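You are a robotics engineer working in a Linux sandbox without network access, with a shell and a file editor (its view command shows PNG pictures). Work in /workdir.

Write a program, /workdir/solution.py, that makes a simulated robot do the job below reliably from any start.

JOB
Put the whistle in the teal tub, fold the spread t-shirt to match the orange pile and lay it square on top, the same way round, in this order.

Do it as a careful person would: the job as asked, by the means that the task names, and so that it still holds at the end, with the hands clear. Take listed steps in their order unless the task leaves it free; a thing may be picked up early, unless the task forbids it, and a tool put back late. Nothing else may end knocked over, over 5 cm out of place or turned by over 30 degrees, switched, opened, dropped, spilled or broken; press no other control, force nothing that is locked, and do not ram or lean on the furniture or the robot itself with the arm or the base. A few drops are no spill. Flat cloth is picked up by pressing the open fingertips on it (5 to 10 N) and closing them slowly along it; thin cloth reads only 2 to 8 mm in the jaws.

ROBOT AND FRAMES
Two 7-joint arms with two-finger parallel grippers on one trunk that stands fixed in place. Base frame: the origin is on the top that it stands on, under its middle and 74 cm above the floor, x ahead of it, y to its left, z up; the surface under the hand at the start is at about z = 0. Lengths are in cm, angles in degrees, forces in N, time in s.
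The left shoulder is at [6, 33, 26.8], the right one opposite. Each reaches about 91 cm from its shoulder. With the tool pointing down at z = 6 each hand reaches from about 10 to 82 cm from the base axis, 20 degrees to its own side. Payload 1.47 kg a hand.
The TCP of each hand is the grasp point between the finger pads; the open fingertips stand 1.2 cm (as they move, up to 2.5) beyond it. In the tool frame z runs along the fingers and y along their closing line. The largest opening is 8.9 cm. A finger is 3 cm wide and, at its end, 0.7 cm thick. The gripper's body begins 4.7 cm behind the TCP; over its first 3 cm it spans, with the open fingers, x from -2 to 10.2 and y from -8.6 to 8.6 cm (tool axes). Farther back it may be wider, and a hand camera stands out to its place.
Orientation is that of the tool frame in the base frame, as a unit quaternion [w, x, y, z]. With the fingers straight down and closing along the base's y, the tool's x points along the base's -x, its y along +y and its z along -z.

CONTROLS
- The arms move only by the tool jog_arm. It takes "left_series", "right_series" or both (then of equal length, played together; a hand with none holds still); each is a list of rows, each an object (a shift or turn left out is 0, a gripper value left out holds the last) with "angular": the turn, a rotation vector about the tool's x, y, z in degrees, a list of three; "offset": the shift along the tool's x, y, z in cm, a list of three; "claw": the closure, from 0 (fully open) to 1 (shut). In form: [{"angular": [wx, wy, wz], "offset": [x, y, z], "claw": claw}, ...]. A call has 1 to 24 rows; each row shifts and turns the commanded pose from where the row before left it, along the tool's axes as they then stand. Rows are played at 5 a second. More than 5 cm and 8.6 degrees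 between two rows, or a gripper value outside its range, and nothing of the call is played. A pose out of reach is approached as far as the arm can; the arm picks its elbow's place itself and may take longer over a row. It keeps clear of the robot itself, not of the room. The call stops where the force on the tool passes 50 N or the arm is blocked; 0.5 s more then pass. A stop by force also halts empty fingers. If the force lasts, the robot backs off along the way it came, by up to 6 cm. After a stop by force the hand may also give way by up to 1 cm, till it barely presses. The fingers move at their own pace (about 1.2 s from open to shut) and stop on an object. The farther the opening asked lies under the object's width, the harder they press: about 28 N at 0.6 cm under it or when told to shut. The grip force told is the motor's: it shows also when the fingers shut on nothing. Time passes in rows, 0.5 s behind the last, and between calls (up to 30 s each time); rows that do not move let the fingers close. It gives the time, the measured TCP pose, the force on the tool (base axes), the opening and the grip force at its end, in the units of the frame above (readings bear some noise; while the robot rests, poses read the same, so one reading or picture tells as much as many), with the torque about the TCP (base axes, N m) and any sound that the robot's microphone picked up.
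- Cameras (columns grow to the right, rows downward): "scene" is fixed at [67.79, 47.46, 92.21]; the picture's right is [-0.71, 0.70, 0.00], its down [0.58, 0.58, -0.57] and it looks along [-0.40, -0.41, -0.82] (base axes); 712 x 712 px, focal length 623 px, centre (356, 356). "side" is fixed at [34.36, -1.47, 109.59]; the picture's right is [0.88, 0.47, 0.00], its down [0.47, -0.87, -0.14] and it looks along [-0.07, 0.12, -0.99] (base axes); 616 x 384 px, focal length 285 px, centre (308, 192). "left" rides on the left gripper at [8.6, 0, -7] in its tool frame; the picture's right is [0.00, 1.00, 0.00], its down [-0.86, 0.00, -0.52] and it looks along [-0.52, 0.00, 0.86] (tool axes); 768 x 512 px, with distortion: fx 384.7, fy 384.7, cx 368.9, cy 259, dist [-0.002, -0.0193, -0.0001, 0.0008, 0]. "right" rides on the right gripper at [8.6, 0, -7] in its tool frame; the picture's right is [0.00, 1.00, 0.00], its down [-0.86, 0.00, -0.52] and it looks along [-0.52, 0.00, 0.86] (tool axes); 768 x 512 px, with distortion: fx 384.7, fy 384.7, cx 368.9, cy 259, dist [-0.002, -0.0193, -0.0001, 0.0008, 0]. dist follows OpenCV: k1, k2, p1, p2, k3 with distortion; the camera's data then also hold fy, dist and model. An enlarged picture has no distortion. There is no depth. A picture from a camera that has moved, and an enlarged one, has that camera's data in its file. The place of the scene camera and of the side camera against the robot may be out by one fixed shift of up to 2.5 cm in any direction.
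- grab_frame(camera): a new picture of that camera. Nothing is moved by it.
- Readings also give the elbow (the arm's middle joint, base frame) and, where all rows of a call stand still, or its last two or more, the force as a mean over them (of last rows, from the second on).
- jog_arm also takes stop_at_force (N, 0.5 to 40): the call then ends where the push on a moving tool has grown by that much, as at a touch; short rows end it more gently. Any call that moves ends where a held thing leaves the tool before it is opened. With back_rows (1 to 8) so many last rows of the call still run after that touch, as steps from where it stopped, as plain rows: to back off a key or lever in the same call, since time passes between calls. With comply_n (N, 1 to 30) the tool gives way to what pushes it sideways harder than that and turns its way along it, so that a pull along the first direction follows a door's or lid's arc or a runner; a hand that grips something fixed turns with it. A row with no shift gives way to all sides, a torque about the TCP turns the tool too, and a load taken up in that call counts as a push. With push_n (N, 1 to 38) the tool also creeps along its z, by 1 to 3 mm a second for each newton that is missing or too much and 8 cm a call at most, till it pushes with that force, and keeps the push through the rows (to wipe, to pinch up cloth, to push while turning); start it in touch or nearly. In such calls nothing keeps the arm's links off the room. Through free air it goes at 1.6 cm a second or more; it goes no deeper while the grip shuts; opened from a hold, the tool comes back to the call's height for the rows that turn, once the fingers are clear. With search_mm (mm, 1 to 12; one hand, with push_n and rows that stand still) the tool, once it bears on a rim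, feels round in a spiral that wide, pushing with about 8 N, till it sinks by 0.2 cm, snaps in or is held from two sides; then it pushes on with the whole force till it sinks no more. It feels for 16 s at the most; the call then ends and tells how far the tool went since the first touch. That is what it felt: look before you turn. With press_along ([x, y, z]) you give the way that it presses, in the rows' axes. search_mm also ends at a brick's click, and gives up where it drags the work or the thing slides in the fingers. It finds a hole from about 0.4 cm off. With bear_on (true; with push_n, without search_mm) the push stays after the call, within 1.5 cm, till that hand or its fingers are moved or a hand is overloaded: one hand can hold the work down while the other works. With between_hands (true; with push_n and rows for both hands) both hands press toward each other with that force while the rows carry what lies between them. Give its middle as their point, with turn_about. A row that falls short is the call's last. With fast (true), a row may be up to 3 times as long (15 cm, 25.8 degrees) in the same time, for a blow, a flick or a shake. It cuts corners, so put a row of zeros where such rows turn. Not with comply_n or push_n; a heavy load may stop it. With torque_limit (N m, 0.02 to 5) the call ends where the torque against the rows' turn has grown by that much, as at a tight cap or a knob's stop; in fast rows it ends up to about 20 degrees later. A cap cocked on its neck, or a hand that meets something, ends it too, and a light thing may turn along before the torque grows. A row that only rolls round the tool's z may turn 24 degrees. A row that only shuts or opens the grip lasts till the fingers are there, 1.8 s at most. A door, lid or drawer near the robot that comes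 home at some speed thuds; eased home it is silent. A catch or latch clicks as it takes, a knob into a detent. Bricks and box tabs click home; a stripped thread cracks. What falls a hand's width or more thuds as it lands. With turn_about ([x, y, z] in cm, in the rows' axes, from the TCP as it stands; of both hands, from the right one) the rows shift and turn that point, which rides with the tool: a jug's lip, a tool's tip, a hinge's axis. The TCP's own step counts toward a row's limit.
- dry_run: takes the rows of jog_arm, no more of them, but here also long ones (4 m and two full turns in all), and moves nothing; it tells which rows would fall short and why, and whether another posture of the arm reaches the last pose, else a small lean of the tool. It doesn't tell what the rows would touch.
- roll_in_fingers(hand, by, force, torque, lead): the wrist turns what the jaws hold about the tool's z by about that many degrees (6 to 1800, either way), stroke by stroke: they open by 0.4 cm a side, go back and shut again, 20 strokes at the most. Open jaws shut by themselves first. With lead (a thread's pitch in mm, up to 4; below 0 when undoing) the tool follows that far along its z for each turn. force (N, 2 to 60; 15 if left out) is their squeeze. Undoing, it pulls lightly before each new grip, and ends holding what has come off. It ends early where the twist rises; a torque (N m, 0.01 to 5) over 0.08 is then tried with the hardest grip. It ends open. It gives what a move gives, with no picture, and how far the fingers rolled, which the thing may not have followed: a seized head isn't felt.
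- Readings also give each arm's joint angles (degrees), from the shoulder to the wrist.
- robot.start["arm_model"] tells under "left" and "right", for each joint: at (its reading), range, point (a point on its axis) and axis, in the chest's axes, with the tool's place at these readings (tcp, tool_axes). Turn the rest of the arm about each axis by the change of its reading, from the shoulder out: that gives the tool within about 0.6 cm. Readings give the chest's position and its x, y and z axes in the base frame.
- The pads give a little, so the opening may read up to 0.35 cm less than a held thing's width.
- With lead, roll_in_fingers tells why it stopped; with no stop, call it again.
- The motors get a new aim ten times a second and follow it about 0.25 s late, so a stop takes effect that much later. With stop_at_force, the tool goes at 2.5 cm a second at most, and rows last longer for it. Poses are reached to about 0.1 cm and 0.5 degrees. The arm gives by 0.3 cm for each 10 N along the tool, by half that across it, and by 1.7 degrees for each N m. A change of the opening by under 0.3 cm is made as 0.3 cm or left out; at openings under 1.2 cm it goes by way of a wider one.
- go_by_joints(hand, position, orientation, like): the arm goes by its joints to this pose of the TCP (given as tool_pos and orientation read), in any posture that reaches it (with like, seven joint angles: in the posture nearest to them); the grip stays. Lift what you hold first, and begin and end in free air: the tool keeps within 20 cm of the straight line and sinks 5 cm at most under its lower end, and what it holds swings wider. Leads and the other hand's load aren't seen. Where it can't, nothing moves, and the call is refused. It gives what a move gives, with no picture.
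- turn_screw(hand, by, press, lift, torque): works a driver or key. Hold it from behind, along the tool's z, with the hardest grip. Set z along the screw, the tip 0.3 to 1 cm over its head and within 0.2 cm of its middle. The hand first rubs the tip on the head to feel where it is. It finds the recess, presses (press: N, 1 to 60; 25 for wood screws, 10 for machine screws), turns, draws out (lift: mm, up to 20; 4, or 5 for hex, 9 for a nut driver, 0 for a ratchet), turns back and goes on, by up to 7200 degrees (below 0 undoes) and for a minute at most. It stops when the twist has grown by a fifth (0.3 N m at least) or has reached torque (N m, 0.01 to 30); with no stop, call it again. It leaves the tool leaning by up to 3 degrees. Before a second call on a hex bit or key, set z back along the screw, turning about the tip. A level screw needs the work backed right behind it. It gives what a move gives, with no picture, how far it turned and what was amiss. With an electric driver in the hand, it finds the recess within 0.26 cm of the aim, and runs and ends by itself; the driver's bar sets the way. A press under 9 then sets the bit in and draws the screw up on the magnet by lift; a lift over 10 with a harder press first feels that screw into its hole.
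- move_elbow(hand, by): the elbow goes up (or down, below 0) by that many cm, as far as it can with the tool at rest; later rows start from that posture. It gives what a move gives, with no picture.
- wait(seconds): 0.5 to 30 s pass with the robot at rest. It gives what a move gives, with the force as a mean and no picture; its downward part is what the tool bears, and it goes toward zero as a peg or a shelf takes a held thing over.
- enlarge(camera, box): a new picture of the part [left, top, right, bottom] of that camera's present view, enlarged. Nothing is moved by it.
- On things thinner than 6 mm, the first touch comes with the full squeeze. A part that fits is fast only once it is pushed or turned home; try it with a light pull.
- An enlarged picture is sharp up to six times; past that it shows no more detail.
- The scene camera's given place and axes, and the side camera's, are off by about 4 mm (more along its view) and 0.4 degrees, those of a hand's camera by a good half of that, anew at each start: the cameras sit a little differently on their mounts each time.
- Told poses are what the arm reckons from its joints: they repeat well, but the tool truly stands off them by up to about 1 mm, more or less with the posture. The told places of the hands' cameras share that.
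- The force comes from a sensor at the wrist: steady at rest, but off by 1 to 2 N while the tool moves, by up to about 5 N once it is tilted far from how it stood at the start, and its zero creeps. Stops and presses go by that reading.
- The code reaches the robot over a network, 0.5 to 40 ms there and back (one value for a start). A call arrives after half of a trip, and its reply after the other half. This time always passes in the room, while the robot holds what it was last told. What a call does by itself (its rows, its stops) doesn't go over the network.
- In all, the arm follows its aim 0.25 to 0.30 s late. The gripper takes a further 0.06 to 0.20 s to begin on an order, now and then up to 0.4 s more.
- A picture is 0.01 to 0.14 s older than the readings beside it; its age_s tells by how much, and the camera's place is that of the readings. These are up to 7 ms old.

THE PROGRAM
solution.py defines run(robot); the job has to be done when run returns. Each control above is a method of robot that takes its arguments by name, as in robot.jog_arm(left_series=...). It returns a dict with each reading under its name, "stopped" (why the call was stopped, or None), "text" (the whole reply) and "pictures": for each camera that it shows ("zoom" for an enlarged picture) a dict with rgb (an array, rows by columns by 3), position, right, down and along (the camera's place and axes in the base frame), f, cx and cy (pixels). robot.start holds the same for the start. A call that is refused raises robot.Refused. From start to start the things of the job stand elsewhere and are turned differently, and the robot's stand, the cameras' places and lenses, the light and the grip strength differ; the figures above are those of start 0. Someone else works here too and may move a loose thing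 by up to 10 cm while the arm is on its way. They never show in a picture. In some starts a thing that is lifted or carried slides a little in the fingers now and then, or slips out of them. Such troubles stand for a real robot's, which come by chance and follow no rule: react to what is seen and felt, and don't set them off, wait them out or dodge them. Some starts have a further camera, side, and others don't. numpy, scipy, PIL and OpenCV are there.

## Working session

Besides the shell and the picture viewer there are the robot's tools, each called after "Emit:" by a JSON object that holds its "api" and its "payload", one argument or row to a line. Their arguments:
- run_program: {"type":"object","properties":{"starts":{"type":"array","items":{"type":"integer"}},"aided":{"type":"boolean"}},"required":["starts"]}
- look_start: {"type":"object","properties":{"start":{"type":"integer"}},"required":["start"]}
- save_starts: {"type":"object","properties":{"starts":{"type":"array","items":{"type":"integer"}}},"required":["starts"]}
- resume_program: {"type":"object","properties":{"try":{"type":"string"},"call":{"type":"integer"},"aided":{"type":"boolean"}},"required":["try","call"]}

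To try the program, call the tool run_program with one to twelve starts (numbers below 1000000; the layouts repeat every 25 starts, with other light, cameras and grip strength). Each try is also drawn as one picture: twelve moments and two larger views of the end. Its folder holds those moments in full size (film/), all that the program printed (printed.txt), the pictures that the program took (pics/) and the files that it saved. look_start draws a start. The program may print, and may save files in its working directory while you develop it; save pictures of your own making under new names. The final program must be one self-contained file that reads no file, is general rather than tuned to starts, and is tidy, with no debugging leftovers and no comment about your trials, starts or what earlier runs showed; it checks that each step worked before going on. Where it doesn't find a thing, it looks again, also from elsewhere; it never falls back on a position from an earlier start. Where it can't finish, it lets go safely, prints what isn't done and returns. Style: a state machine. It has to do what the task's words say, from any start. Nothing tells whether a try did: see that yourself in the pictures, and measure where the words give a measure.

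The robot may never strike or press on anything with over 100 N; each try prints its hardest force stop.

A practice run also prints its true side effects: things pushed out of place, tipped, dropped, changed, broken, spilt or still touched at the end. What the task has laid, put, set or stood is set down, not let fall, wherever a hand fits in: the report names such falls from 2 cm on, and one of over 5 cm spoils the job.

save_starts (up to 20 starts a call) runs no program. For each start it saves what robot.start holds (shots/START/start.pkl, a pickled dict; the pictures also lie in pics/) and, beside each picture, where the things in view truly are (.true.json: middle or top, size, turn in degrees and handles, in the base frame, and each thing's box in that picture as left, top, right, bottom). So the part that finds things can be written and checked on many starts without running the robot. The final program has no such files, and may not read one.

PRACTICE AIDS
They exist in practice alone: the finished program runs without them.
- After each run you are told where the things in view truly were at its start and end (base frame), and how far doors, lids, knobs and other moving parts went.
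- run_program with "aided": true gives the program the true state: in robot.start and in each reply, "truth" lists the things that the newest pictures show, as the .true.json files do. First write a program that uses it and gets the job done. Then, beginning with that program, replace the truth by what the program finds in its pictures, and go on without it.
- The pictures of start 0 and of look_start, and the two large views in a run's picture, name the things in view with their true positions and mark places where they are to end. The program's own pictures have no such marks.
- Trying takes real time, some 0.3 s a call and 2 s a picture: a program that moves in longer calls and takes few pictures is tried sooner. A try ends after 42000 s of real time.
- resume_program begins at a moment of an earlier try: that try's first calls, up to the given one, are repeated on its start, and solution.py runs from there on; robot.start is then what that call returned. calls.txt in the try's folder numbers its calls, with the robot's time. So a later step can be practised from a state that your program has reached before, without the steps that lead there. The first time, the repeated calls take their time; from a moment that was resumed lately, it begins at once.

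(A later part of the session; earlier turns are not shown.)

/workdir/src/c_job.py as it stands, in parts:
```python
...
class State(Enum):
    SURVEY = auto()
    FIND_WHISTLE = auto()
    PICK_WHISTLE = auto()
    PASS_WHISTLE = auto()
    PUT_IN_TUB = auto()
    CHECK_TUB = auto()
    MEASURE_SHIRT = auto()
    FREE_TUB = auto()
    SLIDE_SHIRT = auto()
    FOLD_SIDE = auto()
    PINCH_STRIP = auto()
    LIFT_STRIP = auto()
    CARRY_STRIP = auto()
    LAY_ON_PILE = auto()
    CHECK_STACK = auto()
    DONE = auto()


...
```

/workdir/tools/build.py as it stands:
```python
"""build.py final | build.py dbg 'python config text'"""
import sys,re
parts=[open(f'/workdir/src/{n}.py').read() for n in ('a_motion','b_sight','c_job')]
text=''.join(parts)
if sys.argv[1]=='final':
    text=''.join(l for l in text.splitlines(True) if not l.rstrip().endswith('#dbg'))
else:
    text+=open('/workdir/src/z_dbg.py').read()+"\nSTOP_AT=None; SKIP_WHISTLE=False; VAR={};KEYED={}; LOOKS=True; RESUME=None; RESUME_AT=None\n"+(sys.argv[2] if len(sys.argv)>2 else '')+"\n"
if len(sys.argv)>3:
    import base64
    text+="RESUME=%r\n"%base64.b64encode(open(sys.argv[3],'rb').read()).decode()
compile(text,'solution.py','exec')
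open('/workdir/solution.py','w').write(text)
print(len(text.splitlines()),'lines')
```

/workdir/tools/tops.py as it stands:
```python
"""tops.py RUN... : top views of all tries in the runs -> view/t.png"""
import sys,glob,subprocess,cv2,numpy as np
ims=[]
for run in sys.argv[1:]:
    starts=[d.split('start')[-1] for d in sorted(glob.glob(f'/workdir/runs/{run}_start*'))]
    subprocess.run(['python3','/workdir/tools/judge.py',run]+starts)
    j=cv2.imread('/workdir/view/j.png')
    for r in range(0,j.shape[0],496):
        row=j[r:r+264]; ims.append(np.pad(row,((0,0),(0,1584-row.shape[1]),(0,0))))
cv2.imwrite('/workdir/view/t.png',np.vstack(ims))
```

Emit:
{"api": "run_program", "payload": {
  "starts": [2002,2012,2022,2024,2027,2037,2047,2049,2023,2001,2014,2009]
}}

```text
start 2002: the program ran to its end; ended at 69 s after 52 calls; force stops 0; side effects: none; picture: runs/042_start2002/film.png
truly, at the start (base frame, cm): whistle middle [22.9, -32.4, 0.9], turned -12.0 degrees; teal tub top [21.4, 35.6, 0.4], turned 76.0 degrees; orange t-shirt middle [34.1, 0.9, 0.2], its own corners (two of the hem, then the upper outer ends) [[61.3, -15.5, 0.2], [58.7, 20.9, 0.3], [19.5, 27.4, 0.3], [23.3, -27.3, 0.3]], the middle of its top edge [11.7, -0.6, 0.2], 100% lying open; folded orange t-shirt middle [45.5, 45.3, 3.1], turned 91.0 degrees; folded orange t-shirt middle [44.7, 44.8, 1.0], turned 89.0 degrees; teal tub middle [21.4, 35.6, 2.0], turned 76.0 degrees
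truly, at the end (base frame, cm): whistle middle [20.5, 35.9, 1.3], turned 80.0 degrees; teal tub top [21.2, 35.7, 0.4], turned 76.0 degrees; orange t-shirt middle [34.1, 0.9, 0.2], its own corners (two of the hem, then the upper outer ends) [[61.3, -15.5, 0.2], [58.7, 20.9, 0.3], [19.5, 27.4, 0.3], [23.3, -27.3, 0.3]], the middle of its top edge [11.7, -0.6, 0.2], 100% lying open; teal tub middle [21.2, 35.7, 2.0], turned 76.0 degrees; folded orange t-shirt middle [45.5, 45.3, 3.1], turned 91.0 degrees; folded orange t-shirt middle [44.7, 44.8, 1.0], turned 89.0 degrees

start 2012: the program ran to its end; ended at 74 s after 49 calls; force stops 0; side effects: none; picture: runs/042_start2012/film.png
truly, at the start (base frame, cm): whistle middle [19.2, -30.1, 0.9], turned -56.0 degrees; teal tub top [19.5, 38.6, 0.4], turned 107.0 degrees; orange t-shirt middle [36.8, 1.6, 0.2], its own corners (two of the hem, then the upper outer ends) [[63.7, -15.3, 0.2], [61.8, 21.2, 0.3], [22.8, 28.4, 0.3], [25.5, -26.4, 0.3]], the middle of its top edge [14.4, 0.5, 0.2], 100% lying open; folded orange t-shirt middle [45.5, 45.3, 3.1], turned 91.0 degrees; folded orange t-shirt middle [44.7, 44.8, 1.0], turned 89.0 degrees; teal tub middle [19.5, 38.6, 2.0], turned 107.0 degrees
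truly, at the end (base frame, cm): whistle middle [17.3, 39.1, 1.3], turned -60.0 degrees; teal tub top [19.0, 38.5, 0.4], turned 106.0 degrees; orange t-shirt middle [36.8, 1.6, 0.2], its own corners (two of the hem, then the upper outer ends) [[63.7, -15.3, 0.2], [61.8, 21.2, 0.3], [22.8, 28.4, 0.3], [25.5, -26.4, 0.3]], the middle of its top edge [14.4, 0.5, 0.2], 100% lying open; teal tub middle [19.0, 38.5, 2.0], turned 106.0 degrees; folded orange t-shirt middle [45.5, 45.3, 3.1], turned 91.0 degrees; folded orange t-shirt middle [44.7, 44.8, 1.0], turned 89.0 degrees

start 2022: the program ran to its end; ended at 67 s after 49 calls; force stops 0; side effects: none; picture: runs/042_start2022/film.png
truly, at the start (base frame, cm): whistle middle [21.5, -28.8, 0.9], turned -116.0 degrees; teal tub top [21.0, 49.7, 0.4], turned 104.0 degrees; orange t-shirt middle [33.4, 5.7, 0.2], its own corners (two of the hem, then the upper outer ends) [[60.3, -11.2, 0.2], [58.4, 25.3, 0.3], [19.4, 32.5, 0.3], [22.1, -22.3, 0.3]], the middle of its top edge [11.0, 4.6, 0.2], 100% lying open; folded orange t-shirt middle [45.5, 55.3, 3.1], turned 91.0 degrees; folded orange t-shirt middle [44.7, 54.8, 1.0], turned 89.0 degrees; teal tub middle [21.0, 49.7, 2.0], turned 104.0 degrees
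truly, at the end (base frame, cm): whistle middle [20.7, 49.6, 1.3], turned 99.0 degrees; teal tub top [21.1, 49.7, 0.4], turned 104.0 degrees; orange t-shirt middle [33.4, 5.7, 0.2], its own corners (two of the hem, then the upper outer ends) [[60.3, -11.2, 0.2], [58.4, 25.3, 0.3], [19.4, 32.5, 0.3], [22.1, -22.3, 0.3]], the middle of its top edge [11.0, 4.6, 0.2], 100% lying open; teal tub middle [21.1, 49.7, 2.0], turned 104.0 degrees; folded orange t-shirt middle [45.5, 55.3, 3.1], turned 91.0 degrees; folded orange t-shirt middle [44.7, 54.8, 1.0], turned 89.0 degrees

start 2024: the program ran to its end; ended at 70 s after 52 calls; force stops 0; side effects: none; picture: runs/042_start2024/film.png
truly, at the start (base frame, cm): whistle middle [11.9, -18.5, 0.9], turned -73.0 degrees; teal tub top [13.7, 54.1, 0.4], turned 60.0 degrees; orange t-shirt middle [33.6, 9.0, 0.2], its own corners (two of the hem, then the upper outer ends) [[58.7, -10.3, 0.2], [60.3, 26.1, 0.3], [22.1, 37.0, 0.3], [19.7, -17.8, 0.3]], the middle of its top edge [11.2, 10.0, 0.2], 100% lying open; folded orange t-shirt middle [45.5, 55.3, 3.1], turned 91.0 degrees; folded orange t-shirt middle [44.7, 54.8, 1.0], turned 89.0 degrees; teal tub middle [13.7, 54.1, 2.0], turned 60.0 degrees
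truly, at the end (base frame, cm): whistle middle [14.1, 54.1, 1.3], turned 75.0 degrees; teal tub top [13.8, 54.1, 0.4], turned 61.0 degrees; orange t-shirt middle [33.6, 9.0, 0.2], its own corners (two of the hem, then the upper outer ends) [[58.7, -10.3, 0.2], [60.3, 26.1, 0.3], [22.1, 37.0, 0.3], [19.7, -17.8, 0.3]], the middle of its top edge [11.2, 10.0, 0.2], 100% lying open; teal tub middle [13.8, 54.1, 2.0], turned 61.0 degrees; folded orange t-shirt middle [45.5, 55.3, 3.1], turned 91.0 degrees; folded orange t-shirt middle [44.7, 54.8, 1.0], turned 89.0 degrees; iron plug middle [10.0, 92.0, 16.0], turned 180.0 degrees

start 2027: the program ran to its end; ended at 71 s after 52 calls; force stops 0; side effects: none; picture: runs/042_start2027/film.png
truly, at the start (base frame, cm): whistle middle [22.9, -32.4, 0.9], turned -12.0 degrees; teal tub top [21.4, 35.6, 0.4], turned 76.0 degrees; orange t-shirt middle [34.1, 0.9, 0.2], its own corners (two of the hem, then the upper outer ends) [[61.3, -15.5, 0.2], [58.7, 20.9, 0.3], [19.5, 27.4, 0.3], [23.3, -27.3, 0.3]], the middle of its top edge [11.7, -0.6, 0.2], 100% lying open; folded orange t-shirt middle [45.5, 45.3, 3.1], turned 91.0 degrees; folded orange t-shirt middle [44.7, 44.8, 1.0], turned 89.0 degrees; teal tub middle [21.4, 35.6, 2.0], turned 76.0 degrees
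truly, at the end (base frame, cm): whistle middle [20.2, 36.0, 1.3], turned 81.0 degrees; teal tub top [21.1, 35.8, 0.4], turned 76.0 degrees; orange t-shirt middle [34.1, 0.9, 0.2], its own corners (two of the hem, then the upper outer ends) [[61.3, -15.5, 0.2], [58.7, 20.9, 0.3], [19.5, 27.4, 0.3], [23.3, -27.3, 0.3]], the middle of its top edge [11.7, -0.6, 0.2], 100% lying open; teal tub middle [21.1, 35.8, 2.0], turned 76.0 degrees; folded orange t-shirt middle [45.5, 45.3, 3.1], turned 91.0 degrees; folded orange t-shirt middle [44.7, 44.8, 1.0], turned 89.0 degrees

start 2037: the program ran to its end; ended at 70 s after 49 calls; force stops 0; side effects: none; picture: runs/042_start2037/film.png
truly, at the start (base frame, cm): whistle middle [19.2, -30.0, 0.9], turned -56.0 degrees; teal tub top [19.5, 38.6, 0.4], turned 107.0 degrees; orange t-shirt middle [36.8, 1.7, 0.2], its own corners (two of the hem, then the upper outer ends) [[63.7, -15.2, 0.2], [61.8, 21.2, 0.3], [22.7, 28.4, 0.3], [25.5, -26.4, 0.3]], the middle of its top edge [14.4, 0.5, 0.2], 100% lying open; folded orange t-shirt middle [45.5, 45.3, 3.1], turned 91.0 degrees; folded orange t-shirt middle [44.7, 44.8, 1.0], turned 89.0 degrees; teal tub middle [19.5, 38.6, 2.0], turned 107.0 degrees
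truly, at the end (base frame, cm): whistle middle [17.4, 38.8, 1.3], turned -56.0 degrees; teal tub top [19.1, 38.5, 0.4], turned 106.0 degrees; orange t-shirt middle [36.8, 1.7, 0.2], its own corners (two of the hem, then the upper outer ends) [[63.7, -15.2, 0.2], [61.8, 21.2, 0.3], [22.7, 28.4, 0.3], [25.5, -26.4, 0.3]], the middle of its top edge [14.4, 0.5, 0.2], 100% lying open; teal tub middle [19.1, 38.5, 2.0], turned 106.0 degrees; folded orange t-shirt middle [45.5, 45.3, 3.1], turned 91.0 degrees; folded orange t-shirt middle [44.7, 44.8, 1.0], turned 89.0 degrees

start 2047: the program ran to its end; ended at 72 s after 49 calls; force stops 0; side effects: none; picture: runs/042_start2047/film.png
truly, at the start (base frame, cm): whistle middle [21.5, -28.8, 0.9], turned -116.0 degrees; teal tub top [21.0, 49.7, 0.4], turned 104.0 degrees; orange t-shirt middle [33.4, 5.7, 0.2], its own corners (two of the hem, then the upper outer ends) [[60.3, -11.2, 0.2], [58.4, 25.3, 0.3], [19.4, 32.5, 0.3], [22.1, -22.3, 0.3]], the middle of its top edge [11.0, 4.6, 0.2], 100% lying open; teal tub middle [21.0, 49.7, 2.0], turned 104.0 degrees; folded orange t-shirt middle [45.5, 55.3, 3.1], turned 91.0 degrees; folded orange t-shirt middle [44.7, 54.8, 1.0], turned 89.0 degrees
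truly, at the end (base frame, cm): whistle middle [20.9, 49.4, 1.3], turned 114.0 degrees; teal tub top [21.1, 49.7, 0.4], turned 104.0 degrees; orange t-shirt middle [33.4, 5.7, 0.2], its own corners (two of the hem, then the upper outer ends) [[60.3, -11.2, 0.2], [58.4, 25.3, 0.3], [19.4, 32.5, 0.3], [22.1, -22.3, 0.3]], the middle of its top edge [11.0, 4.6, 0.2], 100% lying open; teal tub middle [21.1, 49.7, 2.0], turned 104.0 degrees; folded orange t-shirt middle [45.5, 55.3, 3.1], turned 91.0 degrees; folded orange t-shirt middle [44.7, 54.8, 1.0], turned 89.0 degrees

start 2049: the program ran to its end; ended at 68 s after 52 calls; force stops 0; side effects: none; picture: runs/042_start2049/film.png
truly, at the start (base frame, cm): whistle middle [11.9, -18.5, 0.9], turned -73.0 degrees; teal tub top [13.7, 54.1, 0.4], turned 60.0 degrees; orange t-shirt middle [33.6, 9.0, 0.2], its own corners (two of the hem, then the upper outer ends) [[58.7, -10.3, 0.2], [60.3, 26.1, 0.3], [22.1, 37.0, 0.3], [19.7, -17.8, 0.3]], the middle of its top edge [11.2, 10.0, 0.2], 100% lying open; folded orange t-shirt middle [45.5, 55.3, 3.1], turned 91.0 degrees; folded orange t-shirt middle [44.7, 54.8, 1.0], turned 89.0 degrees; teal tub middle [13.7, 54.1, 2.0], turned 60.0 degrees
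truly, at the end (base frame, cm): whistle middle [14.3, 54.2, 1.3], turned 73.0 degrees; teal tub top [13.8, 54.1, 0.4], turned 61.0 degrees; orange t-shirt middle [33.6, 9.0, 0.2], its own corners (two of the hem, then the upper outer ends) [[58.7, -10.3, 0.2], [60.3, 26.1, 0.3], [22.1, 37.0, 0.3], [19.7, -17.8, 0.3]], the middle of its top edge [11.2, 10.0, 0.2], 100% lying open; teal tub middle [13.8, 54.1, 2.0], turned 61.0 degrees; folded orange t-shirt middle [45.5, 55.3, 3.1], turned 91.0 degrees; folded orange t-shirt middle [44.7, 54.8, 1.0], turned 89.0 degrees

start 2023: the program ran to its end; ended at 67 s after 49 calls; force stops 0; side effects: none; picture: runs/042_start2023/film.png
truly, at the start (base frame, cm): whistle middle [26.8, -28.4, 0.9], turned -151.0 degrees; teal tub top [18.2, 58.1, 0.4], turned 99.0 degrees; orange t-shirt middle [36.1, 11.1, 0.2], its own corners (two of the hem, then the upper outer ends) [[64.2, -3.8, 0.2], [59.6, 32.4, 0.3], [20.1, 36.7, 0.3], [27.0, -17.7, 0.3]], the middle of its top edge [13.9, 8.3, 0.2], 100% lying open; folded orange t-shirt middle [45.5, 55.3, 3.1], turned 91.0 degrees; folded orange t-shirt middle [44.7, 54.8, 1.0], turned 89.0 degrees; teal tub middle [18.2, 58.1, 2.0], turned 99.0 degrees
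truly, at the end (base frame, cm): whistle middle [18.1, 58.8, 1.3], turned -83.0 degrees; teal tub top [18.2, 58.1, 0.4], turned 99.0 degrees; orange t-shirt middle [36.1, 11.1, 0.2], its own corners (two of the hem, then the upper outer ends) [[64.2, -3.8, 0.2], [59.6, 32.4, 0.3], [20.1, 36.7, 0.3], [27.0, -17.7, 0.3]], the middle of its top edge [13.9, 8.3, 0.2], 100% lying open; teal tub middle [18.2, 58.1, 2.0], turned 99.0 degrees; folded orange t-shirt middle [45.5, 55.3, 3.1], turned 91.0 degrees; folded orange t-shirt middle [44.7, 54.8, 1.0], turned 89.0 degrees; iron plug middle [10.0, 92.0, 16.0], turned 180.0 degrees

start 2001: the program ran to its end; ended at 51 s after 38 calls; force stops 0; side effects: none; picture: runs/042_start2001/film.png
truly, at the start (base frame, cm): whistle middle [28.8, -39.4, 0.9], turned -95.0 degrees; teal tub top [23.4, 35.2, 0.4], turned 95.0 degrees; orange t-shirt middle [36.6, -8.7, 0.2], its own corners (two of the hem, then the upper outer ends) [[63.7, -25.2, 0.2], [61.3, 11.2, 0.3], [22.1, 17.9, 0.3], [25.8, -36.9, 0.3]], the middle of its top edge [14.2, -10.1, 0.2], 100% lying open; folded orange t-shirt middle [45.5, 35.3, 3.1], turned 91.0 degrees; folded orange t-shirt middle [44.7, 34.8, 1.0], turned 89.0 degrees
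truly, at the end (base frame, cm): whistle middle [22.5, 35.7, 1.3], turned -6.0 degrees; teal tub top [23.4, 35.2, 0.4], turned 95.0 degrees; orange t-shirt middle [36.6, -8.7, 0.2], its own corners (two of the hem, then the upper outer ends) [[63.7, -25.2, 0.2], [61.3, 11.2, 0.3], [22.1, 17.9, 0.3], [25.8, -36.9, 0.3]], the middle of its top edge [14.2, -10.1, 0.2], 100% lying open; teal tub middle [23.4, 35.2, 2.0], turned 95.0 degrees; folded orange t-shirt middle [45.5, 35.3, 3.1], turned 91.0 degrees; folded orange t-shirt middle [44.7, 34.8, 1.0], turned 89.0 degrees

start 2014: the program ran to its end; ended at 44 s after 30 calls; force stops 0; side effects: none; picture: runs/042_start2014/film.png
truly, at the start (base frame, cm): whistle middle [30.9, -31.8, 0.9], turned -123.0 degrees; teal tub top [15.4, 46.4, 0.4], turned 102.0 degrees; orange t-shirt middle [32.8, -0.4, 0.2], its own corners (two of the hem, then the upper outer ends) [[59.8, -17.0, 0.2], [57.6, 19.4, 0.3], [18.5, 26.3, 0.3], [21.8, -28.5, 0.3]], the middle of its top edge [10.4, -1.7, 0.2], 100% lying open; folded orange t-shirt middle [45.5, 45.3, 3.1], turned 91.0 degrees; folded orange t-shirt middle [44.7, 44.8, 1.0], turned 89.0 degrees; teal tub middle [15.4, 46.4, 2.0], turned 102.0 degrees
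truly, at the end (base frame, cm): whistle middle [15.2, 46.2, 1.3], turned 122.0 degrees; teal tub top [15.5, 46.6, 0.4], turned 102.0 degrees; orange t-shirt middle [32.8, -0.4, 0.2], its own corners (two of the hem, then the upper outer ends) [[59.8, -17.0, 0.2], [57.6, 19.4, 0.3], [18.5, 26.3, 0.3], [21.8, -28.5, 0.3]], the middle of its top edge [10.4, -1.7, 0.2], 100% lying open; teal tub middle [15.5, 46.6, 2.0], turned 102.0 degrees; folded orange t-shirt middle [45.5, 45.3, 3.1], turned 91.0 degrees; folded orange t-shirt middle [44.7, 44.8, 1.0], turned 89.0 degrees

start 2009: the program ran to its end; ended at 42 s after 30 calls; force stops 0; side effects: none; picture: runs/042_start2009/film.png
truly, at the start (base frame, cm): whistle middle [31.8, -31.1, 0.9], turned 133.0 degrees; teal tub top [22.6, 34.9, 0.4], turned 90.0 degrees; orange t-shirt middle [30.0, 2.1, 0.2], its own corners (two of the hem, then the upper outer ends) [[56.4, -15.5, 0.2], [55.5, 21.0, 0.3], [16.7, 29.1, 0.9], [18.0, -25.7, 0.3]], the middle of its top edge [7.6, 1.5, 0.2], 100% lying open; folded orange t-shirt middle [45.5, 45.3, 3.1], turned 91.0 degrees; teal tub middle [22.6, 34.9, 2.0], turned 90.0 degrees; folded orange t-shirt middle [44.7, 44.8, 1.0], turned 89.0 degrees
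truly, at the end (base frame, cm): whistle middle [22.3, 34.1, 1.3], turned 160.0 degrees; teal tub top [22.6, 34.7, 0.4], turned 90.0 degrees; orange t-shirt middle [30.0, 2.1, 0.2], its own corners (two of the hem, then the upper outer ends) [[56.4, -15.5, 0.2], [55.5, 21.0, 0.3], [16.8, 29.1, 0.9], [18.0, -25.7, 0.2]], the middle of its top edge [7.6, 1.5, 0.2], 100% lying open; teal tub middle [22.6, 34.7, 2.0], turned 90.0 degrees; folded orange t-shirt middle [45.5, 45.3, 3.1], turned 91.0 degrees; folded orange t-shirt middle [44.7, 44.8, 1.0], turned 89.0 degrees
```

```bash
cd /workdir; for d in runs/042_*; do echo "$d: $(grep -o '^\[[0-9]*\] [A-Z_]\{4,\}' $d/log.txt | awk '{printf "%s ", $2}' | sed 's/_WHISTLE//g') | $(grep '^close' $d/log.txt | cut -c7-42 | tr '\n' ';') refused $(grep -c '!! refused' $d/log.txt)"; done
```

```text
runs/042_start2001: SURVEY FIND PICK PUT_IN_TUB CHECK_TUB MEASURE_SHIRT  | left (200, 15) [28.84, -40.85, 0.0] ; refused 0
runs/042_start2002: SURVEY FIND PICK PASS PICK PUT_IN_TUB PUT_IN_TUB CHECK_TUB MEASURE_SHIRT  | right (180, -15) [23.89, -32.61, 0.0;left (180, 0) [40.16, -23.12, 0.0] 1; refused 0
runs/042_start2009: SURVEY FIND PICK PUT_IN_TUB CHECK_TUB MEASURE_SHIRT  | left (0, 0) [30.57, -29.91, 0.0] -60; refused 0
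runs/042_start2012: SURVEY FIND PICK PASS PICK PUT_IN_TUB CHECK_TUB MEASURE_SHIRT  | right (20, 30) [19.8, -31.19, 0.0] 1;left (0, 0) [41.32, -21.47, 0.0] -70; refused 0
runs/042_start2014: SURVEY FIND PICK PUT_IN_TUB CHECK_TUB MEASURE_SHIRT  | left (180, 0) [30.56, -32.56, 0.0] 4; refused 0
runs/042_start2022: SURVEY FIND PICK PASS PICK PUT_IN_TUB CHECK_TUB MEASURE_SHIRT  | right (180, 30) [20.86, -30.07, 0.0];left (180, 0) [38.06, -18.16, 0.0] 1; refused 0
runs/042_start2023: SURVEY FIND PICK PASS PICK PUT_IN_TUB CHECK_TUB MEASURE_SHIRT  | right (0, -15) [25.45, -29.19, 0.0] ;left (0, 0) [42.43, -11.79, 0.0] -50; refused 0
runs/042_start2024: SURVEY FIND PICK PASS PICK PUT_IN_TUB PUT_IN_TUB CHECK_TUB MEASURE_SHIRT  | right (180, 30) [12.38, -19.71, 0.0];left (180, 0) [36.22, -15.02, 0.0] 1; refused 0
runs/042_start2027: SURVEY FIND PICK PASS PICK PUT_IN_TUB PUT_IN_TUB CHECK_TUB MEASURE_SHIRT  | right (180, -15) [24.0, -32.88, 0.0];left (180, 0) [39.48, -23.14, 0.0] 1; refused 0
runs/042_start2037: SURVEY FIND PICK PASS PICK PUT_IN_TUB CHECK_TUB MEASURE_SHIRT  | right (20, 30) [19.79, -30.99, 0.0] ;left (0, 0) [41.46, -21.34, 0.0] -67; refused 0
runs/042_start2047: SURVEY FIND PICK PASS PICK PUT_IN_TUB CHECK_TUB MEASURE_SHIRT  | right (180, 30) [20.81, -30.31, 0.0];left (180, 0) [38.0, -17.96, 0.0] 12; refused 0
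runs/042_start2049: SURVEY FIND PICK PASS PICK PUT_IN_TUB PUT_IN_TUB CHECK_TUB MEASURE_SHIRT  | right (180, 30) [12.41, -19.52, 0.0];left (180, 0) [36.32, -15.79, 0.0] 1; refused 0
```

```bash
cd /workdir && python3 tools/build.py final && cp solution.py final_043.py && cp -r src src_043 && awk 'length>120' solution.py | wc -l; grep -c dbg solution.py
```

```text
1286 lines
0
0
```

Emit:
{"api": "run_program", "payload": {
  "starts": [853,854,855,856,858,859,861,862,871,897,899,916]
}}

```text
start 853: the program ran to its end; ended at 167 s after 115 calls; force stops 0; side effects: none; picture: runs/043_start853/film.png
truly, at the start (base frame, cm): whistle middle [49.8, -34.1, 0.9], turned -58.0 degrees; teal tub top [18.5, 38.7, 0.4], turned 108.0 degrees; orange t-shirt middle [32.8, -5.5, 0.2], its own corners (two of the hem, then the upper outer ends) [[61.6, -18.8, 0.2], [55.1, 17.1, 0.3], [15.5, 19.3, 0.3], [25.2, -34.7, 0.3]], the middle of its top edge [10.8, -9.4, 0.2], 100% lying open; folded orange t-shirt middle [45.5, 40.3, 3.1], turned 91.0 degrees; folded orange t-shirt middle [44.7, 39.8, 1.0], turned 89.0 degrees; teal tub middle [18.5, 38.7, 2.0], turned 108.0 degrees
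truly, at the end (base frame, cm): whistle middle [18.5, 38.6, 1.3], turned 164.0 degrees; teal tub top [18.8, 38.8, 0.4], turned 108.0 degrees; orange t-shirt middle [46.2, 40.9, 5.6], its own corners (two of the hem, then the upper outer ends) [[34.1, 39.3, 5.4], [35.1, 43.5, 5.5], [41.7, 37.6, 5.4], [41.8, 45.2, 6.4]], the middle of its top edge [34.1, 40.4, 5.7], 27% lying open; folded orange t-shirt middle [45.5, 40.3, 3.1], turned 91.0 degrees; folded orange t-shirt middle [44.7, 39.8, 1.0], turned 89.0 degrees; teal tub middle [18.8, 38.8, 2.0], turned 108.0 degrees

start 854: the program ran to its end; ended at 137 s after 94 calls; force stops 0; side effects: none; picture: runs/043_start854/film.png
truly, at the start (base frame, cm): whistle middle [41.5, -20.2, 0.9], turned 170.0 degrees; teal tub top [19.6, 35.3, 0.4], turned 93.0 degrees; orange t-shirt middle [34.1, 0.9, 0.2], its own corners (two of the hem, then the upper outer ends) [[61.3, -15.5, 0.2], [58.7, 20.9, 0.3], [19.5, 27.4, 0.3], [23.3, -27.3, 0.3]], the middle of its top edge [11.7, -0.6, 0.2], 100% lying open; folded orange t-shirt middle [45.5, 45.3, 3.1], turned 91.0 degrees; folded orange t-shirt middle [44.7, 44.8, 1.0], turned 89.0 degrees; teal tub middle [19.6, 35.3, 2.0], turned 93.0 degrees
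truly, at the end (base frame, cm): whistle middle [18.4, 35.7, 1.3], turned -91.0 degrees; teal tub top [19.7, 35.4, 0.4], turned 93.0 degrees; orange t-shirt middle [46.3, 45.4, 5.4], its own corners (two of the hem, then the upper outer ends) [[34.9, 37.4, 5.2], [34.4, 52.1, 4.6], [42.6, 42.3, 6.0], [40.5, 43.6, 4.6]], the middle of its top edge [34.2, 46.0, 4.4], 28% lying open; folded orange t-shirt middle [45.6, 45.3, 3.1], turned 91.0 degrees; folded orange t-shirt middle [44.7, 44.8, 1.0], turned 89.0 degrees; teal tub middle [19.7, 35.4, 2.0], turned 93.0 degrees

start 855: the program ran to its end; ended at 140 s after 93 calls; force stops 0; side effects: none; picture: runs/043_start855/film.png
truly, at the start (base frame, cm): whistle middle [47.3, -29.2, 0.9], turned -80.0 degrees; teal tub top [14.5, 46.4, 0.4], turned 76.0 degrees; orange t-shirt middle [30.9, 1.9, 0.2], its own corners (two of the hem, then the upper outer ends) [[58.3, -14.1, 0.2], [55.3, 22.2, 0.3], [16.0, 28.2, 0.3], [20.5, -26.5, 0.3]], the middle of its top edge [8.6, 0.1, 0.2], 100% lying open; folded orange t-shirt middle [45.5, 45.3, 3.1], turned 91.0 degrees; folded orange t-shirt middle [44.7, 44.8, 1.0], turned 89.0 degrees
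truly, at the end (base frame, cm): whistle middle [15.0, 46.5, 1.3], turned -135.0 degrees; teal tub top [14.6, 46.5, 0.4], turned 76.0 degrees; orange t-shirt middle [45.9, 45.7, 5.7], its own corners (two of the hem, then the upper outer ends) [[34.8, 38.4, 5.0], [35.1, 47.9, 5.2], [40.2, 40.9, 6.7], [41.8, 43.0, 5.5]], the middle of its top edge [34.0, 46.8, 4.4], 27% lying open; folded orange t-shirt middle [45.6, 45.3, 3.1], turned 91.0 degrees; folded orange t-shirt middle [44.7, 44.8, 1.0], turned 89.0 degrees; teal tub middle [14.6, 46.5, 2.0], turned 76.0 degrees

start 856: the program ran to its end; ended at 158 s after 112 calls; force stops 0; side effects: none; picture: runs/043_start856/film.png
truly, at the start (base frame, cm): whistle middle [40.4, -38.8, 0.9], turned -112.0 degrees; teal tub top [18.1, 48.2, 0.4], turned 126.0 degrees; orange t-shirt middle [30.1, -4.0, 0.2], its own corners (two of the hem, then the upper outer ends) [[57.3, -20.4, 0.2], [54.7, 16.0, 0.3], [15.5, 22.5, 0.3], [19.4, -32.2, 0.3]], the middle of its top edge [7.8, -5.5, 0.2], 100% lying open; folded orange t-shirt middle [45.5, 45.3, 3.1], turned 91.0 degrees; folded orange t-shirt middle [44.7, 44.8, 1.0], turned 89.0 degrees
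truly, at the end (base frame, cm): whistle middle [16.7, 48.2, 1.3], turned -42.0 degrees; teal tub top [18.1, 48.2, 0.4], turned 126.0 degrees; orange t-shirt middle [45.8, 45.9, 5.5], its own corners (two of the hem, then the upper outer ends) [[34.2, 37.7, 4.4], [34.9, 50.1, 4.7], [40.5, 43.5, 5.0], [40.9, 49.6, 5.7]], the middle of its top edge [33.9, 45.7, 4.3], 29% lying open; folded orange t-shirt middle [45.6, 45.3, 3.1], turned 91.0 degrees; folded orange t-shirt middle [44.7, 44.8, 1.0], turned 89.0 degrees; teal tub middle [18.1, 48.2, 2.0], turned 126.0 degrees

start 858: the program ran to its end; ended at 143 s after 105 calls; force stops 0; side effects: none; picture: runs/043_start858/film.png
truly, at the start (base frame, cm): whistle middle [33.0, -37.2, 0.9], turned -102.0 degrees; teal tub top [21.3, 30.9, 0.4], turned 80.0 degrees; orange t-shirt middle [31.4, -7.2, 0.2], its own corners (two of the hem, then the upper outer ends) [[58.9, -23.0, 0.2], [55.6, 13.4, 0.3], [16.2, 19.0, 0.3], [21.3, -35.7, 0.3]], the middle of its top edge [9.1, -9.3, 0.2], 100% lying open; folded orange t-shirt middle [45.5, 35.3, 3.1], turned 91.0 degrees; folded orange t-shirt middle [44.7, 34.8, 1.0], turned 89.0 degrees; teal tub middle [21.3, 30.9, 2.0], turned 80.0 degrees
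truly, at the end (base frame, cm): whistle middle [20.4, 30.9, 1.3], turned 79.0 degrees; teal tub top [21.3, 30.9, 0.4], turned 80.0 degrees; orange t-shirt middle [46.1, 35.4, 5.6], its own corners (two of the hem, then the upper outer ends) [[33.8, 29.5, 4.7], [34.1, 40.5, 4.7], [41.8, 35.7, 5.2], [42.6, 40.0, 6.6]], the middle of its top edge [34.4, 34.5, 4.3], 26% lying open; folded orange t-shirt middle [45.6, 35.3, 3.1], turned 91.0 degrees; folded orange t-shirt middle [44.7, 34.8, 1.0], turned 89.0 degrees; teal tub middle [21.3, 30.9, 2.0], turned 80.0 degrees

start 859: the program ran to its end; ended at 165 s after 117 calls; force stops 0; side effects: none; picture: runs/043_start859/film.png
truly, at the start (base frame, cm): whistle middle [31.8, -31.1, 0.9], turned 133.0 degrees; teal tub top [22.6, 34.9, 0.4], turned 90.0 degrees; orange t-shirt middle [30.0, 2.1, 0.2], its own corners (two of the hem, then the upper outer ends) [[56.4, -15.5, 0.2], [55.5, 21.0, 0.3], [16.7, 29.1, 0.9], [18.0, -25.7, 0.3]], the middle of its top edge [7.6, 1.5, 0.2], 100% lying open; folded orange t-shirt middle [45.5, 45.3, 3.1], turned 91.0 degrees; folded orange t-shirt middle [44.7, 44.8, 1.0], turned 89.0 degrees; teal tub middle [22.6, 34.9, 2.0], turned 90.0 degrees
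truly, at the end (base frame, cm): whistle middle [23.4, 37.2, 1.3], turned -129.0 degrees; teal tub top [23.5, 37.1, 0.4], turned 99.0 degrees; orange t-shirt middle [46.6, 44.8, 5.5], its own corners (two of the hem, then the upper outer ends) [[35.5, 36.0, 4.7], [34.8, 52.4, 4.8], [41.5, 40.7, 6.0], [40.9, 46.2, 5.0]], the middle of its top edge [34.7, 44.8, 4.4], 29% lying open; folded orange t-shirt middle [45.6, 45.3, 3.1], turned 91.0 degrees; folded orange t-shirt middle [44.7, 44.8, 1.0], turned 89.0 degrees; teal tub middle [23.5, 37.1, 2.0], turned 99.0 degrees
Stopped in CHECK_STACK: the t-shirt has not come to lie square.
Not done: the t-shirt does not lie folded on the pile.

start 861: the program ran to its end; ended at 141 s after 93 calls; force stops 0; side effects: none; picture: runs/043_start861/film.png
truly, at the start (base frame, cm): whistle middle [39.0, -24.7, 0.9], turned -64.0 degrees; teal tub top [20.2, 38.9, 0.4], turned 103.0 degrees; orange t-shirt middle [31.1, 0.3, 0.2], its own corners (two of the hem, then the upper outer ends) [[58.6, -15.6, 0.2], [55.3, 20.8, 0.3], [16.0, 26.5, 0.3], [20.9, -28.1, 0.3]], the middle of its top edge [8.8, -1.7, 0.2], 100% lying open; folded orange t-shirt middle [45.5, 45.3, 3.1], turned 91.0 degrees; folded orange t-shirt middle [44.7, 44.8, 1.0], turned 89.0 degrees; teal tub middle [20.2, 38.9, 2.0], turned 103.0 degrees
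truly, at the end (base frame, cm): whistle middle [18.8, 38.6, 1.3], turned 105.0 degrees; teal tub top [19.9, 38.8, 0.4], turned 104.0 degrees; orange t-shirt middle [46.1, 45.4, 5.5], its own corners (two of the hem, then the upper outer ends) [[33.4, 40.8, 4.8], [34.6, 52.5, 4.9], [42.3, 39.5, 6.2], [41.0, 48.2, 6.0]], the middle of its top edge [34.4, 44.4, 4.4], 27% lying open; folded orange t-shirt middle [45.6, 45.3, 3.1], turned 91.0 degrees; folded orange t-shirt middle [44.7, 44.8, 1.0], turned 89.0 degrees; teal tub middle [19.9, 38.8, 2.0], turned 104.0 degrees

start 862: the program ran to its end; ended at 174 s after 115 calls; force stops 0; side effects: none; picture: runs/043_start862/film.png
truly, at the start (base frame, cm): whistle middle [19.2, -30.1, 0.9], turned -56.0 degrees; teal tub top [19.5, 38.6, 0.4], turned 107.0 degrees; orange t-shirt middle [36.8, 1.6, 0.2], its own corners (two of the hem, then the upper outer ends) [[63.7, -15.3, 0.2], [61.8, 21.2, 0.3], [22.8, 28.4, 0.3], [25.5, -26.4, 0.3]], the middle of its top edge [14.4, 0.5, 0.2], 100% lying open; folded orange t-shirt middle [45.5, 45.3, 3.1], turned 91.0 degrees; folded orange t-shirt middle [44.7, 44.8, 1.0], turned 89.0 degrees; teal tub middle [19.5, 38.6, 2.0], turned 107.0 degrees
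truly, at the end (base frame, cm): whistle middle [17.9, 38.7, 1.3], turned -56.0 degrees; teal tub top [19.5, 38.6, 0.4], turned 106.0 degrees; orange t-shirt middle [46.2, 45.5, 5.7], its own corners (two of the hem, then the upper outer ends) [[34.3, 39.3, 5.5], [34.5, 51.0, 4.6], [42.1, 40.2, 6.4], [42.5, 44.1, 5.7]], the middle of its top edge [34.3, 45.6, 4.3], 26% lying open; folded orange t-shirt middle [45.5, 45.3, 3.1], turned 91.0 degrees; folded orange t-shirt middle [44.7, 44.8, 1.0], turned 89.0 degrees; teal tub middle [19.5, 38.6, 2.0], turned 106.0 degrees

start 871: the program ran to its end; ended at 136 s after 94 calls; force stops 0; side effects: none; picture: runs/043_start871/film.png
truly, at the start (base frame, cm): whistle middle [47.5, -23.7, 0.9], turned -59.0 degrees; teal tub top [13.5, 49.6, 0.4], turned 120.0 degrees; orange t-shirt middle [34.6, 6.7, 0.2], its own corners (two of the hem, then the upper outer ends) [[62.1, -9.1, 0.2], [58.8, 27.2, 0.3], [19.5, 32.9, 0.3], [24.5, -21.8, 0.3]], the middle of its top edge [12.3, 4.7, 0.2], 100% lying open; folded orange t-shirt middle [45.5, 55.3, 3.1], turned 91.0 degrees; folded orange t-shirt middle [44.7, 54.8, 1.0], turned 89.0 degrees; teal tub middle [13.5, 49.6, 2.0], turned 120.0 degrees
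truly, at the end (base frame, cm): whistle middle [13.4, 49.2, 1.3], turned 122.0 degrees; teal tub top [13.5, 49.7, 0.4], turned 120.0 degrees; orange t-shirt middle [45.7, 55.5, 5.4], its own corners (two of the hem, then the upper outer ends) [[34.2, 51.3, 5.0], [35.0, 59.2, 5.1], [40.8, 50.6, 6.3], [40.4, 52.7, 4.9]], the middle of its top edge [33.5, 56.2, 4.5], 27% lying open; folded orange t-shirt middle [45.6, 55.3, 3.1], turned 91.0 degrees; folded orange t-shirt middle [44.7, 54.8, 1.0], turned 89.0 degrees; teal tub middle [13.5, 49.7, 2.0], turned 120.0 degrees

start 897: the program ran to its end; ended at 167 s after 114 calls; force stops 0; side effects: none; picture: runs/043_start897/film.png
truly, at the start (base frame, cm): whistle middle [21.5, -28.8, 0.9], turned -116.0 degrees; teal tub top [21.0, 49.7, 0.4], turned 104.0 degrees; orange t-shirt middle [33.4, 5.7, 0.2], its own corners (two of the hem, then the upper outer ends) [[60.3, -11.2, 0.2], [58.4, 25.3, 0.3], [19.4, 32.5, 0.3], [22.1, -22.3, 0.3]], the middle of its top edge [11.0, 4.6, 0.2], 100% lying open; folded orange t-shirt middle [45.5, 55.3, 3.1], turned 91.0 degrees; folded orange t-shirt middle [44.7, 54.8, 1.0], turned 89.0 degrees; teal tub middle [21.0, 49.7, 2.0], turned 104.0 degrees
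truly, at the end (base frame, cm): whistle middle [21.2, 49.6, 1.3], turned 113.0 degrees; teal tub top [21.1, 49.8, 0.4], turned 104.0 degrees; orange t-shirt middle [44.8, 56.8, 5.3], its own corners (two of the hem, then the upper outer ends) [[33.5, 48.5, 5.1], [34.3, 67.5, 1.4], [34.2, 63.7, 4.5], [39.1, 53.2, 4.7]], the middle of its top edge [33.7, 58.1, 5.9], 29% lying open; folded orange t-shirt middle [45.6, 55.3, 3.1], turned 91.0 degrees; folded orange t-shirt middle [44.7, 54.8, 1.0], turned 89.0 degrees; teal tub middle [21.1, 49.8, 2.0], turned 104.0 degrees
Stopped in CHECK_STACK: the t-shirt has not come to lie square.
Not done: the t-shirt does not lie folded on the pile.

start 899: the program ran to its end; ended at 165 s after 116 calls; force stops 0; side effects: none; picture: runs/043_start899/film.png
truly, at the start (base frame, cm): whistle middle [11.9, -18.5, 0.9], turned -73.0 degrees; teal tub top [13.7, 54.1, 0.4], turned 61.0 degrees; orange t-shirt middle [33.6, 9.0, 0.2], its own corners (two of the hem, then the upper outer ends) [[58.7, -10.3, 0.2], [60.3, 26.1, 0.3], [22.1, 37.0, 0.3], [19.7, -17.8, 0.3]], the middle of its top edge [11.2, 10.0, 0.2], 100% lying open; folded orange t-shirt middle [45.5, 55.3, 3.1], turned 91.0 degrees; folded orange t-shirt middle [44.7, 54.8, 1.0], turned 89.0 degrees; teal tub middle [13.7, 54.1, 2.0], turned 61.0 degrees
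truly, at the end (base frame, cm): whistle middle [14.2, 54.2, 1.3], turned 75.0 degrees; teal tub top [13.8, 54.1, 0.4], turned 61.0 degrees; orange t-shirt middle [46.1, 55.8, 5.3], its own corners (two of the hem, then the upper outer ends) [[34.8, 50.3, 5.1], [35.4, 59.3, 5.1], [41.1, 52.1, 5.6], [40.5, 53.9, 4.6]], the middle of its top edge [34.1, 57.4, 4.4], 28% lying open; folded orange t-shirt middle [45.5, 55.3, 3.1], turned 91.0 degrees; folded orange t-shirt middle [44.7, 54.8, 1.0], turned 89.0 degrees; teal tub middle [13.8, 54.1, 2.0], turned 61.0 degrees

start 916: the program ran to its end; ended at 157 s after 106 calls; force stops 0; side effects: none; picture: runs/043_start916/film.png
truly, at the start (base frame, cm): whistle middle [37.8, 27.3, 0.9], turned -134.0 degrees; teal tub top [39.6, -58.1, 0.4], turned -77.0 degrees; orange t-shirt middle [31.4, -6.7, 0.2], its own corners (two of the hem, then the upper outer ends) [[5.1, 11.1, 0.2], [5.7, -25.3, 0.3], [44.5, -33.9, 0.3], [43.6, 21.0, 0.3]], the middle of its top edge [53.8, -6.3, 0.2], 100% lying open; teal tub middle [39.6, -58.1, 2.0], turned -77.0 degrees; folded orange t-shirt middle [14.5, -55.3, 3.1], turned -89.0 degrees; folded orange t-shirt middle [15.4, -54.8, 1.0], turned -91.0 degrees
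truly, at the end (base frame, cm): whistle middle [40.3, -58.5, 1.3], turned 110.0 degrees; teal tub top [39.6, -58.1, 0.4], turned -77.0 degrees; orange t-shirt middle [14.3, -55.9, 5.3], its own corners (two of the hem, then the upper outer ends) [[25.2, -52.5, 5.5], [25.5, -63.5, 5.1], [19.4, -51.6, 5.6], [19.7, -54.3, 4.7]], the middle of its top edge [26.3, -56.2, 4.6], 27% lying open; folded orange t-shirt middle [14.5, -55.3, 3.1], turned -89.0 degrees; folded orange t-shirt middle [15.4, -54.8, 1.0], turned -91.0 degrees
```

```bash
cd /workdir; python3 tools/meas.py 043; python3 tools/tops.py 043; cat runs/043_*/printed.txt
```

```text
853 max 21.8 mid 20.8 fold 20.0 len 25.5 | in -0.1 out 0.4 near 1.0 far 0.1 |  
854 max 22.5 mid 21.5 fold 20.0 len 25.3 | in 0.6 out 0.4 near 0.1 far 0.8 |  
855 max 21.5 mid 20.7 fold 19.3 len 25.1 | in -0.5 out 0.6 near 0.6 far 0.2 |  
856 max 22.9 mid 21.8 fold 20.2 len 25.7 | in -0.1 out 1.5 near 0.9 far 0.4 |  
858 max 21.5 mid 20.7 fold 19.9 len 25.1 | in 0.4 out -0.4 near 0.6 far 0.1 |  
859 max 23.9 mid 22.7 fold 20.1 len 25.7 | in 3.0 out -0.6 near 0.2 far 1.0 |  
861 max 22.1 mid 21.3 fold 19.9 len 24.7 | in 0.4 out 0.1 near 0.7 far -0.4 |  
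862 max 21.4 mid 20.5 fold 19.5 len 25.5 | in 0.1 out -0.2 near 0.9 far 0.2 |  
871 max 21.5 mid 20.7 fold 19.4 len 25.0 | in -0.6 out 0.6 near 1.2 far -0.6 |  
897 max 24.4 mid 22.7 fold 19.7 len 25.1 | in -0.2 out 3.1 near 0.8 far -0.1 |  
899 max 22.7 mid 21.6 fold 20.0 len 25.7 | in -0.5 out 1.6 near 0.8 far 0.6 |  
916 max 21.4 mid 20.4 fold 19.1 len 25.0 | in -0.7 out 0.6 near 1.4 far -0.8 |  
043 mean [22.3  21.3  19.76 25.28  0.15  0.64  0.76  0.12] max [24.4 22.7 20.2 25.7  3.   3.1  1.4  1. ]
Stopped in CHECK_STACK: the t-shirt has not come to lie square.
Not done: the t-shirt does not lie folded on the pile.
Stopped in CHECK_STACK: the t-shirt has not come to lie square.
Not done: the t-shirt does not lie folded on the pile.
```

View /workdir/view/t.png

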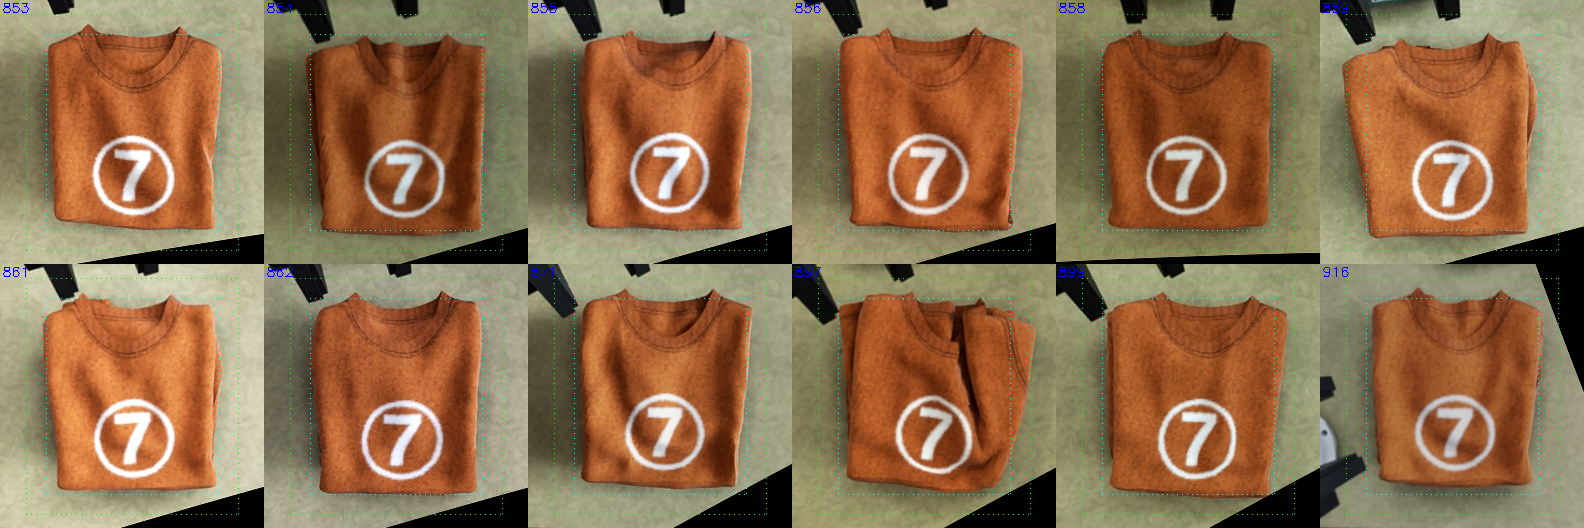

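```bash
cd /workdir; python3 - <<'E'
import cv2,numpy as np,glob
rows=[]
for d in('runs/043_start897','runs/043_start859'):
    fs=[f for f in sorted(glob.glob(d+'/pics/*.png')) if 'scene' not in f and 'side' not in f]
    fs=[fs[k] for k in (-6,-4,-3,-1)]
    ims=[]
    for f in fs:
        im=cv2.resize(cv2.imread(f),(390,260),interpolation=cv2.INTER_AREA); cv2.putText(im,f[-22:],(4,14),0,.5,(255,0,0),1); ims.append(im)
    rows.append(np.hstack(ims))
    ims=[]
    for f in sorted(glob.glob(d+'/film/*.png'))[-4:]:
        im=cv2.resize(cv2.imread(f),(390,390),interpolation=cv2.INTER_AREA); cv2.putText(im,f[-12:],(4,14),0,.5,(255,0,0),1); ims.append(im)
    rows.append(np.hstack(ims))
cv2.imwrite('view/a.png',np.vstack(rows))
E
tail -32 runs/043_start897/calls.txt | awk '{printf "%s:%s:%s ", $1,$2,substr($4,1,4)}'; echo; tail -32 runs/043_start859/calls.txt | awk '{printf "%s:%s:%s ", $1,$2,substr($4,1,4)}'
```

```text
83:117.7:go_b 84:120.3:go_b 85:122.3:jog_ 86:122.3:grab 87:122.3:grab 88:125.0:go_b 89:128.3:go_b 90:129.6:jog_ 91:129.7:grab 92:130.9:jog_ 93:131.7:jog_ 94:132.5:jog_ 95:133.2:jog_ 96:133.9:jog_ 97:134.7:jog_ 98:138.4:jog_ 99:141.2:jog_ 100:146.1:jog_ 101:146.1:grab 102:149.9:jog_ 103:151.9:jog_ 104:151.9:dry_ 105:153.4:jog_ 106:155.9:jog_ 107:157.3:jog_ 108:157.3:dry_ 109:158.6:jog_ 110:161.9:go_b 111:165.5:go_b 112:165.5:grab 113:167.2:jog_ 114:167.2:grab 
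86:116.4:jog_ 87:118.3:go_b 88:121.0:go_b 89:123.0:jog_ 90:123.1:grab 91:123.1:grab 92:126.0:go_b 93:129.0:go_b 94:130.6:jog_ 95:130.6:grab 96:131.8:jog_ 97:132.6:jog_ 98:133.4:jog_ 99:134.2:jog_ 100:134.9:jog_ 101:138.3:jog_ 102:141.3:jog_ 103:145.5:jog_ 104:145.5:grab 105:150.2:jog_ 106:151.4:jog_ 107:151.4:dry_ 108:153.0:jog_ 109:154.8:jog_ 110:155.9:jog_ 111:155.9:dry_ 112:157.3:jog_ 113:160.2:go_b 114:163.7:go_b 115:163.7:grab 116:164.8:jog_ 117:164.8:grab 
```

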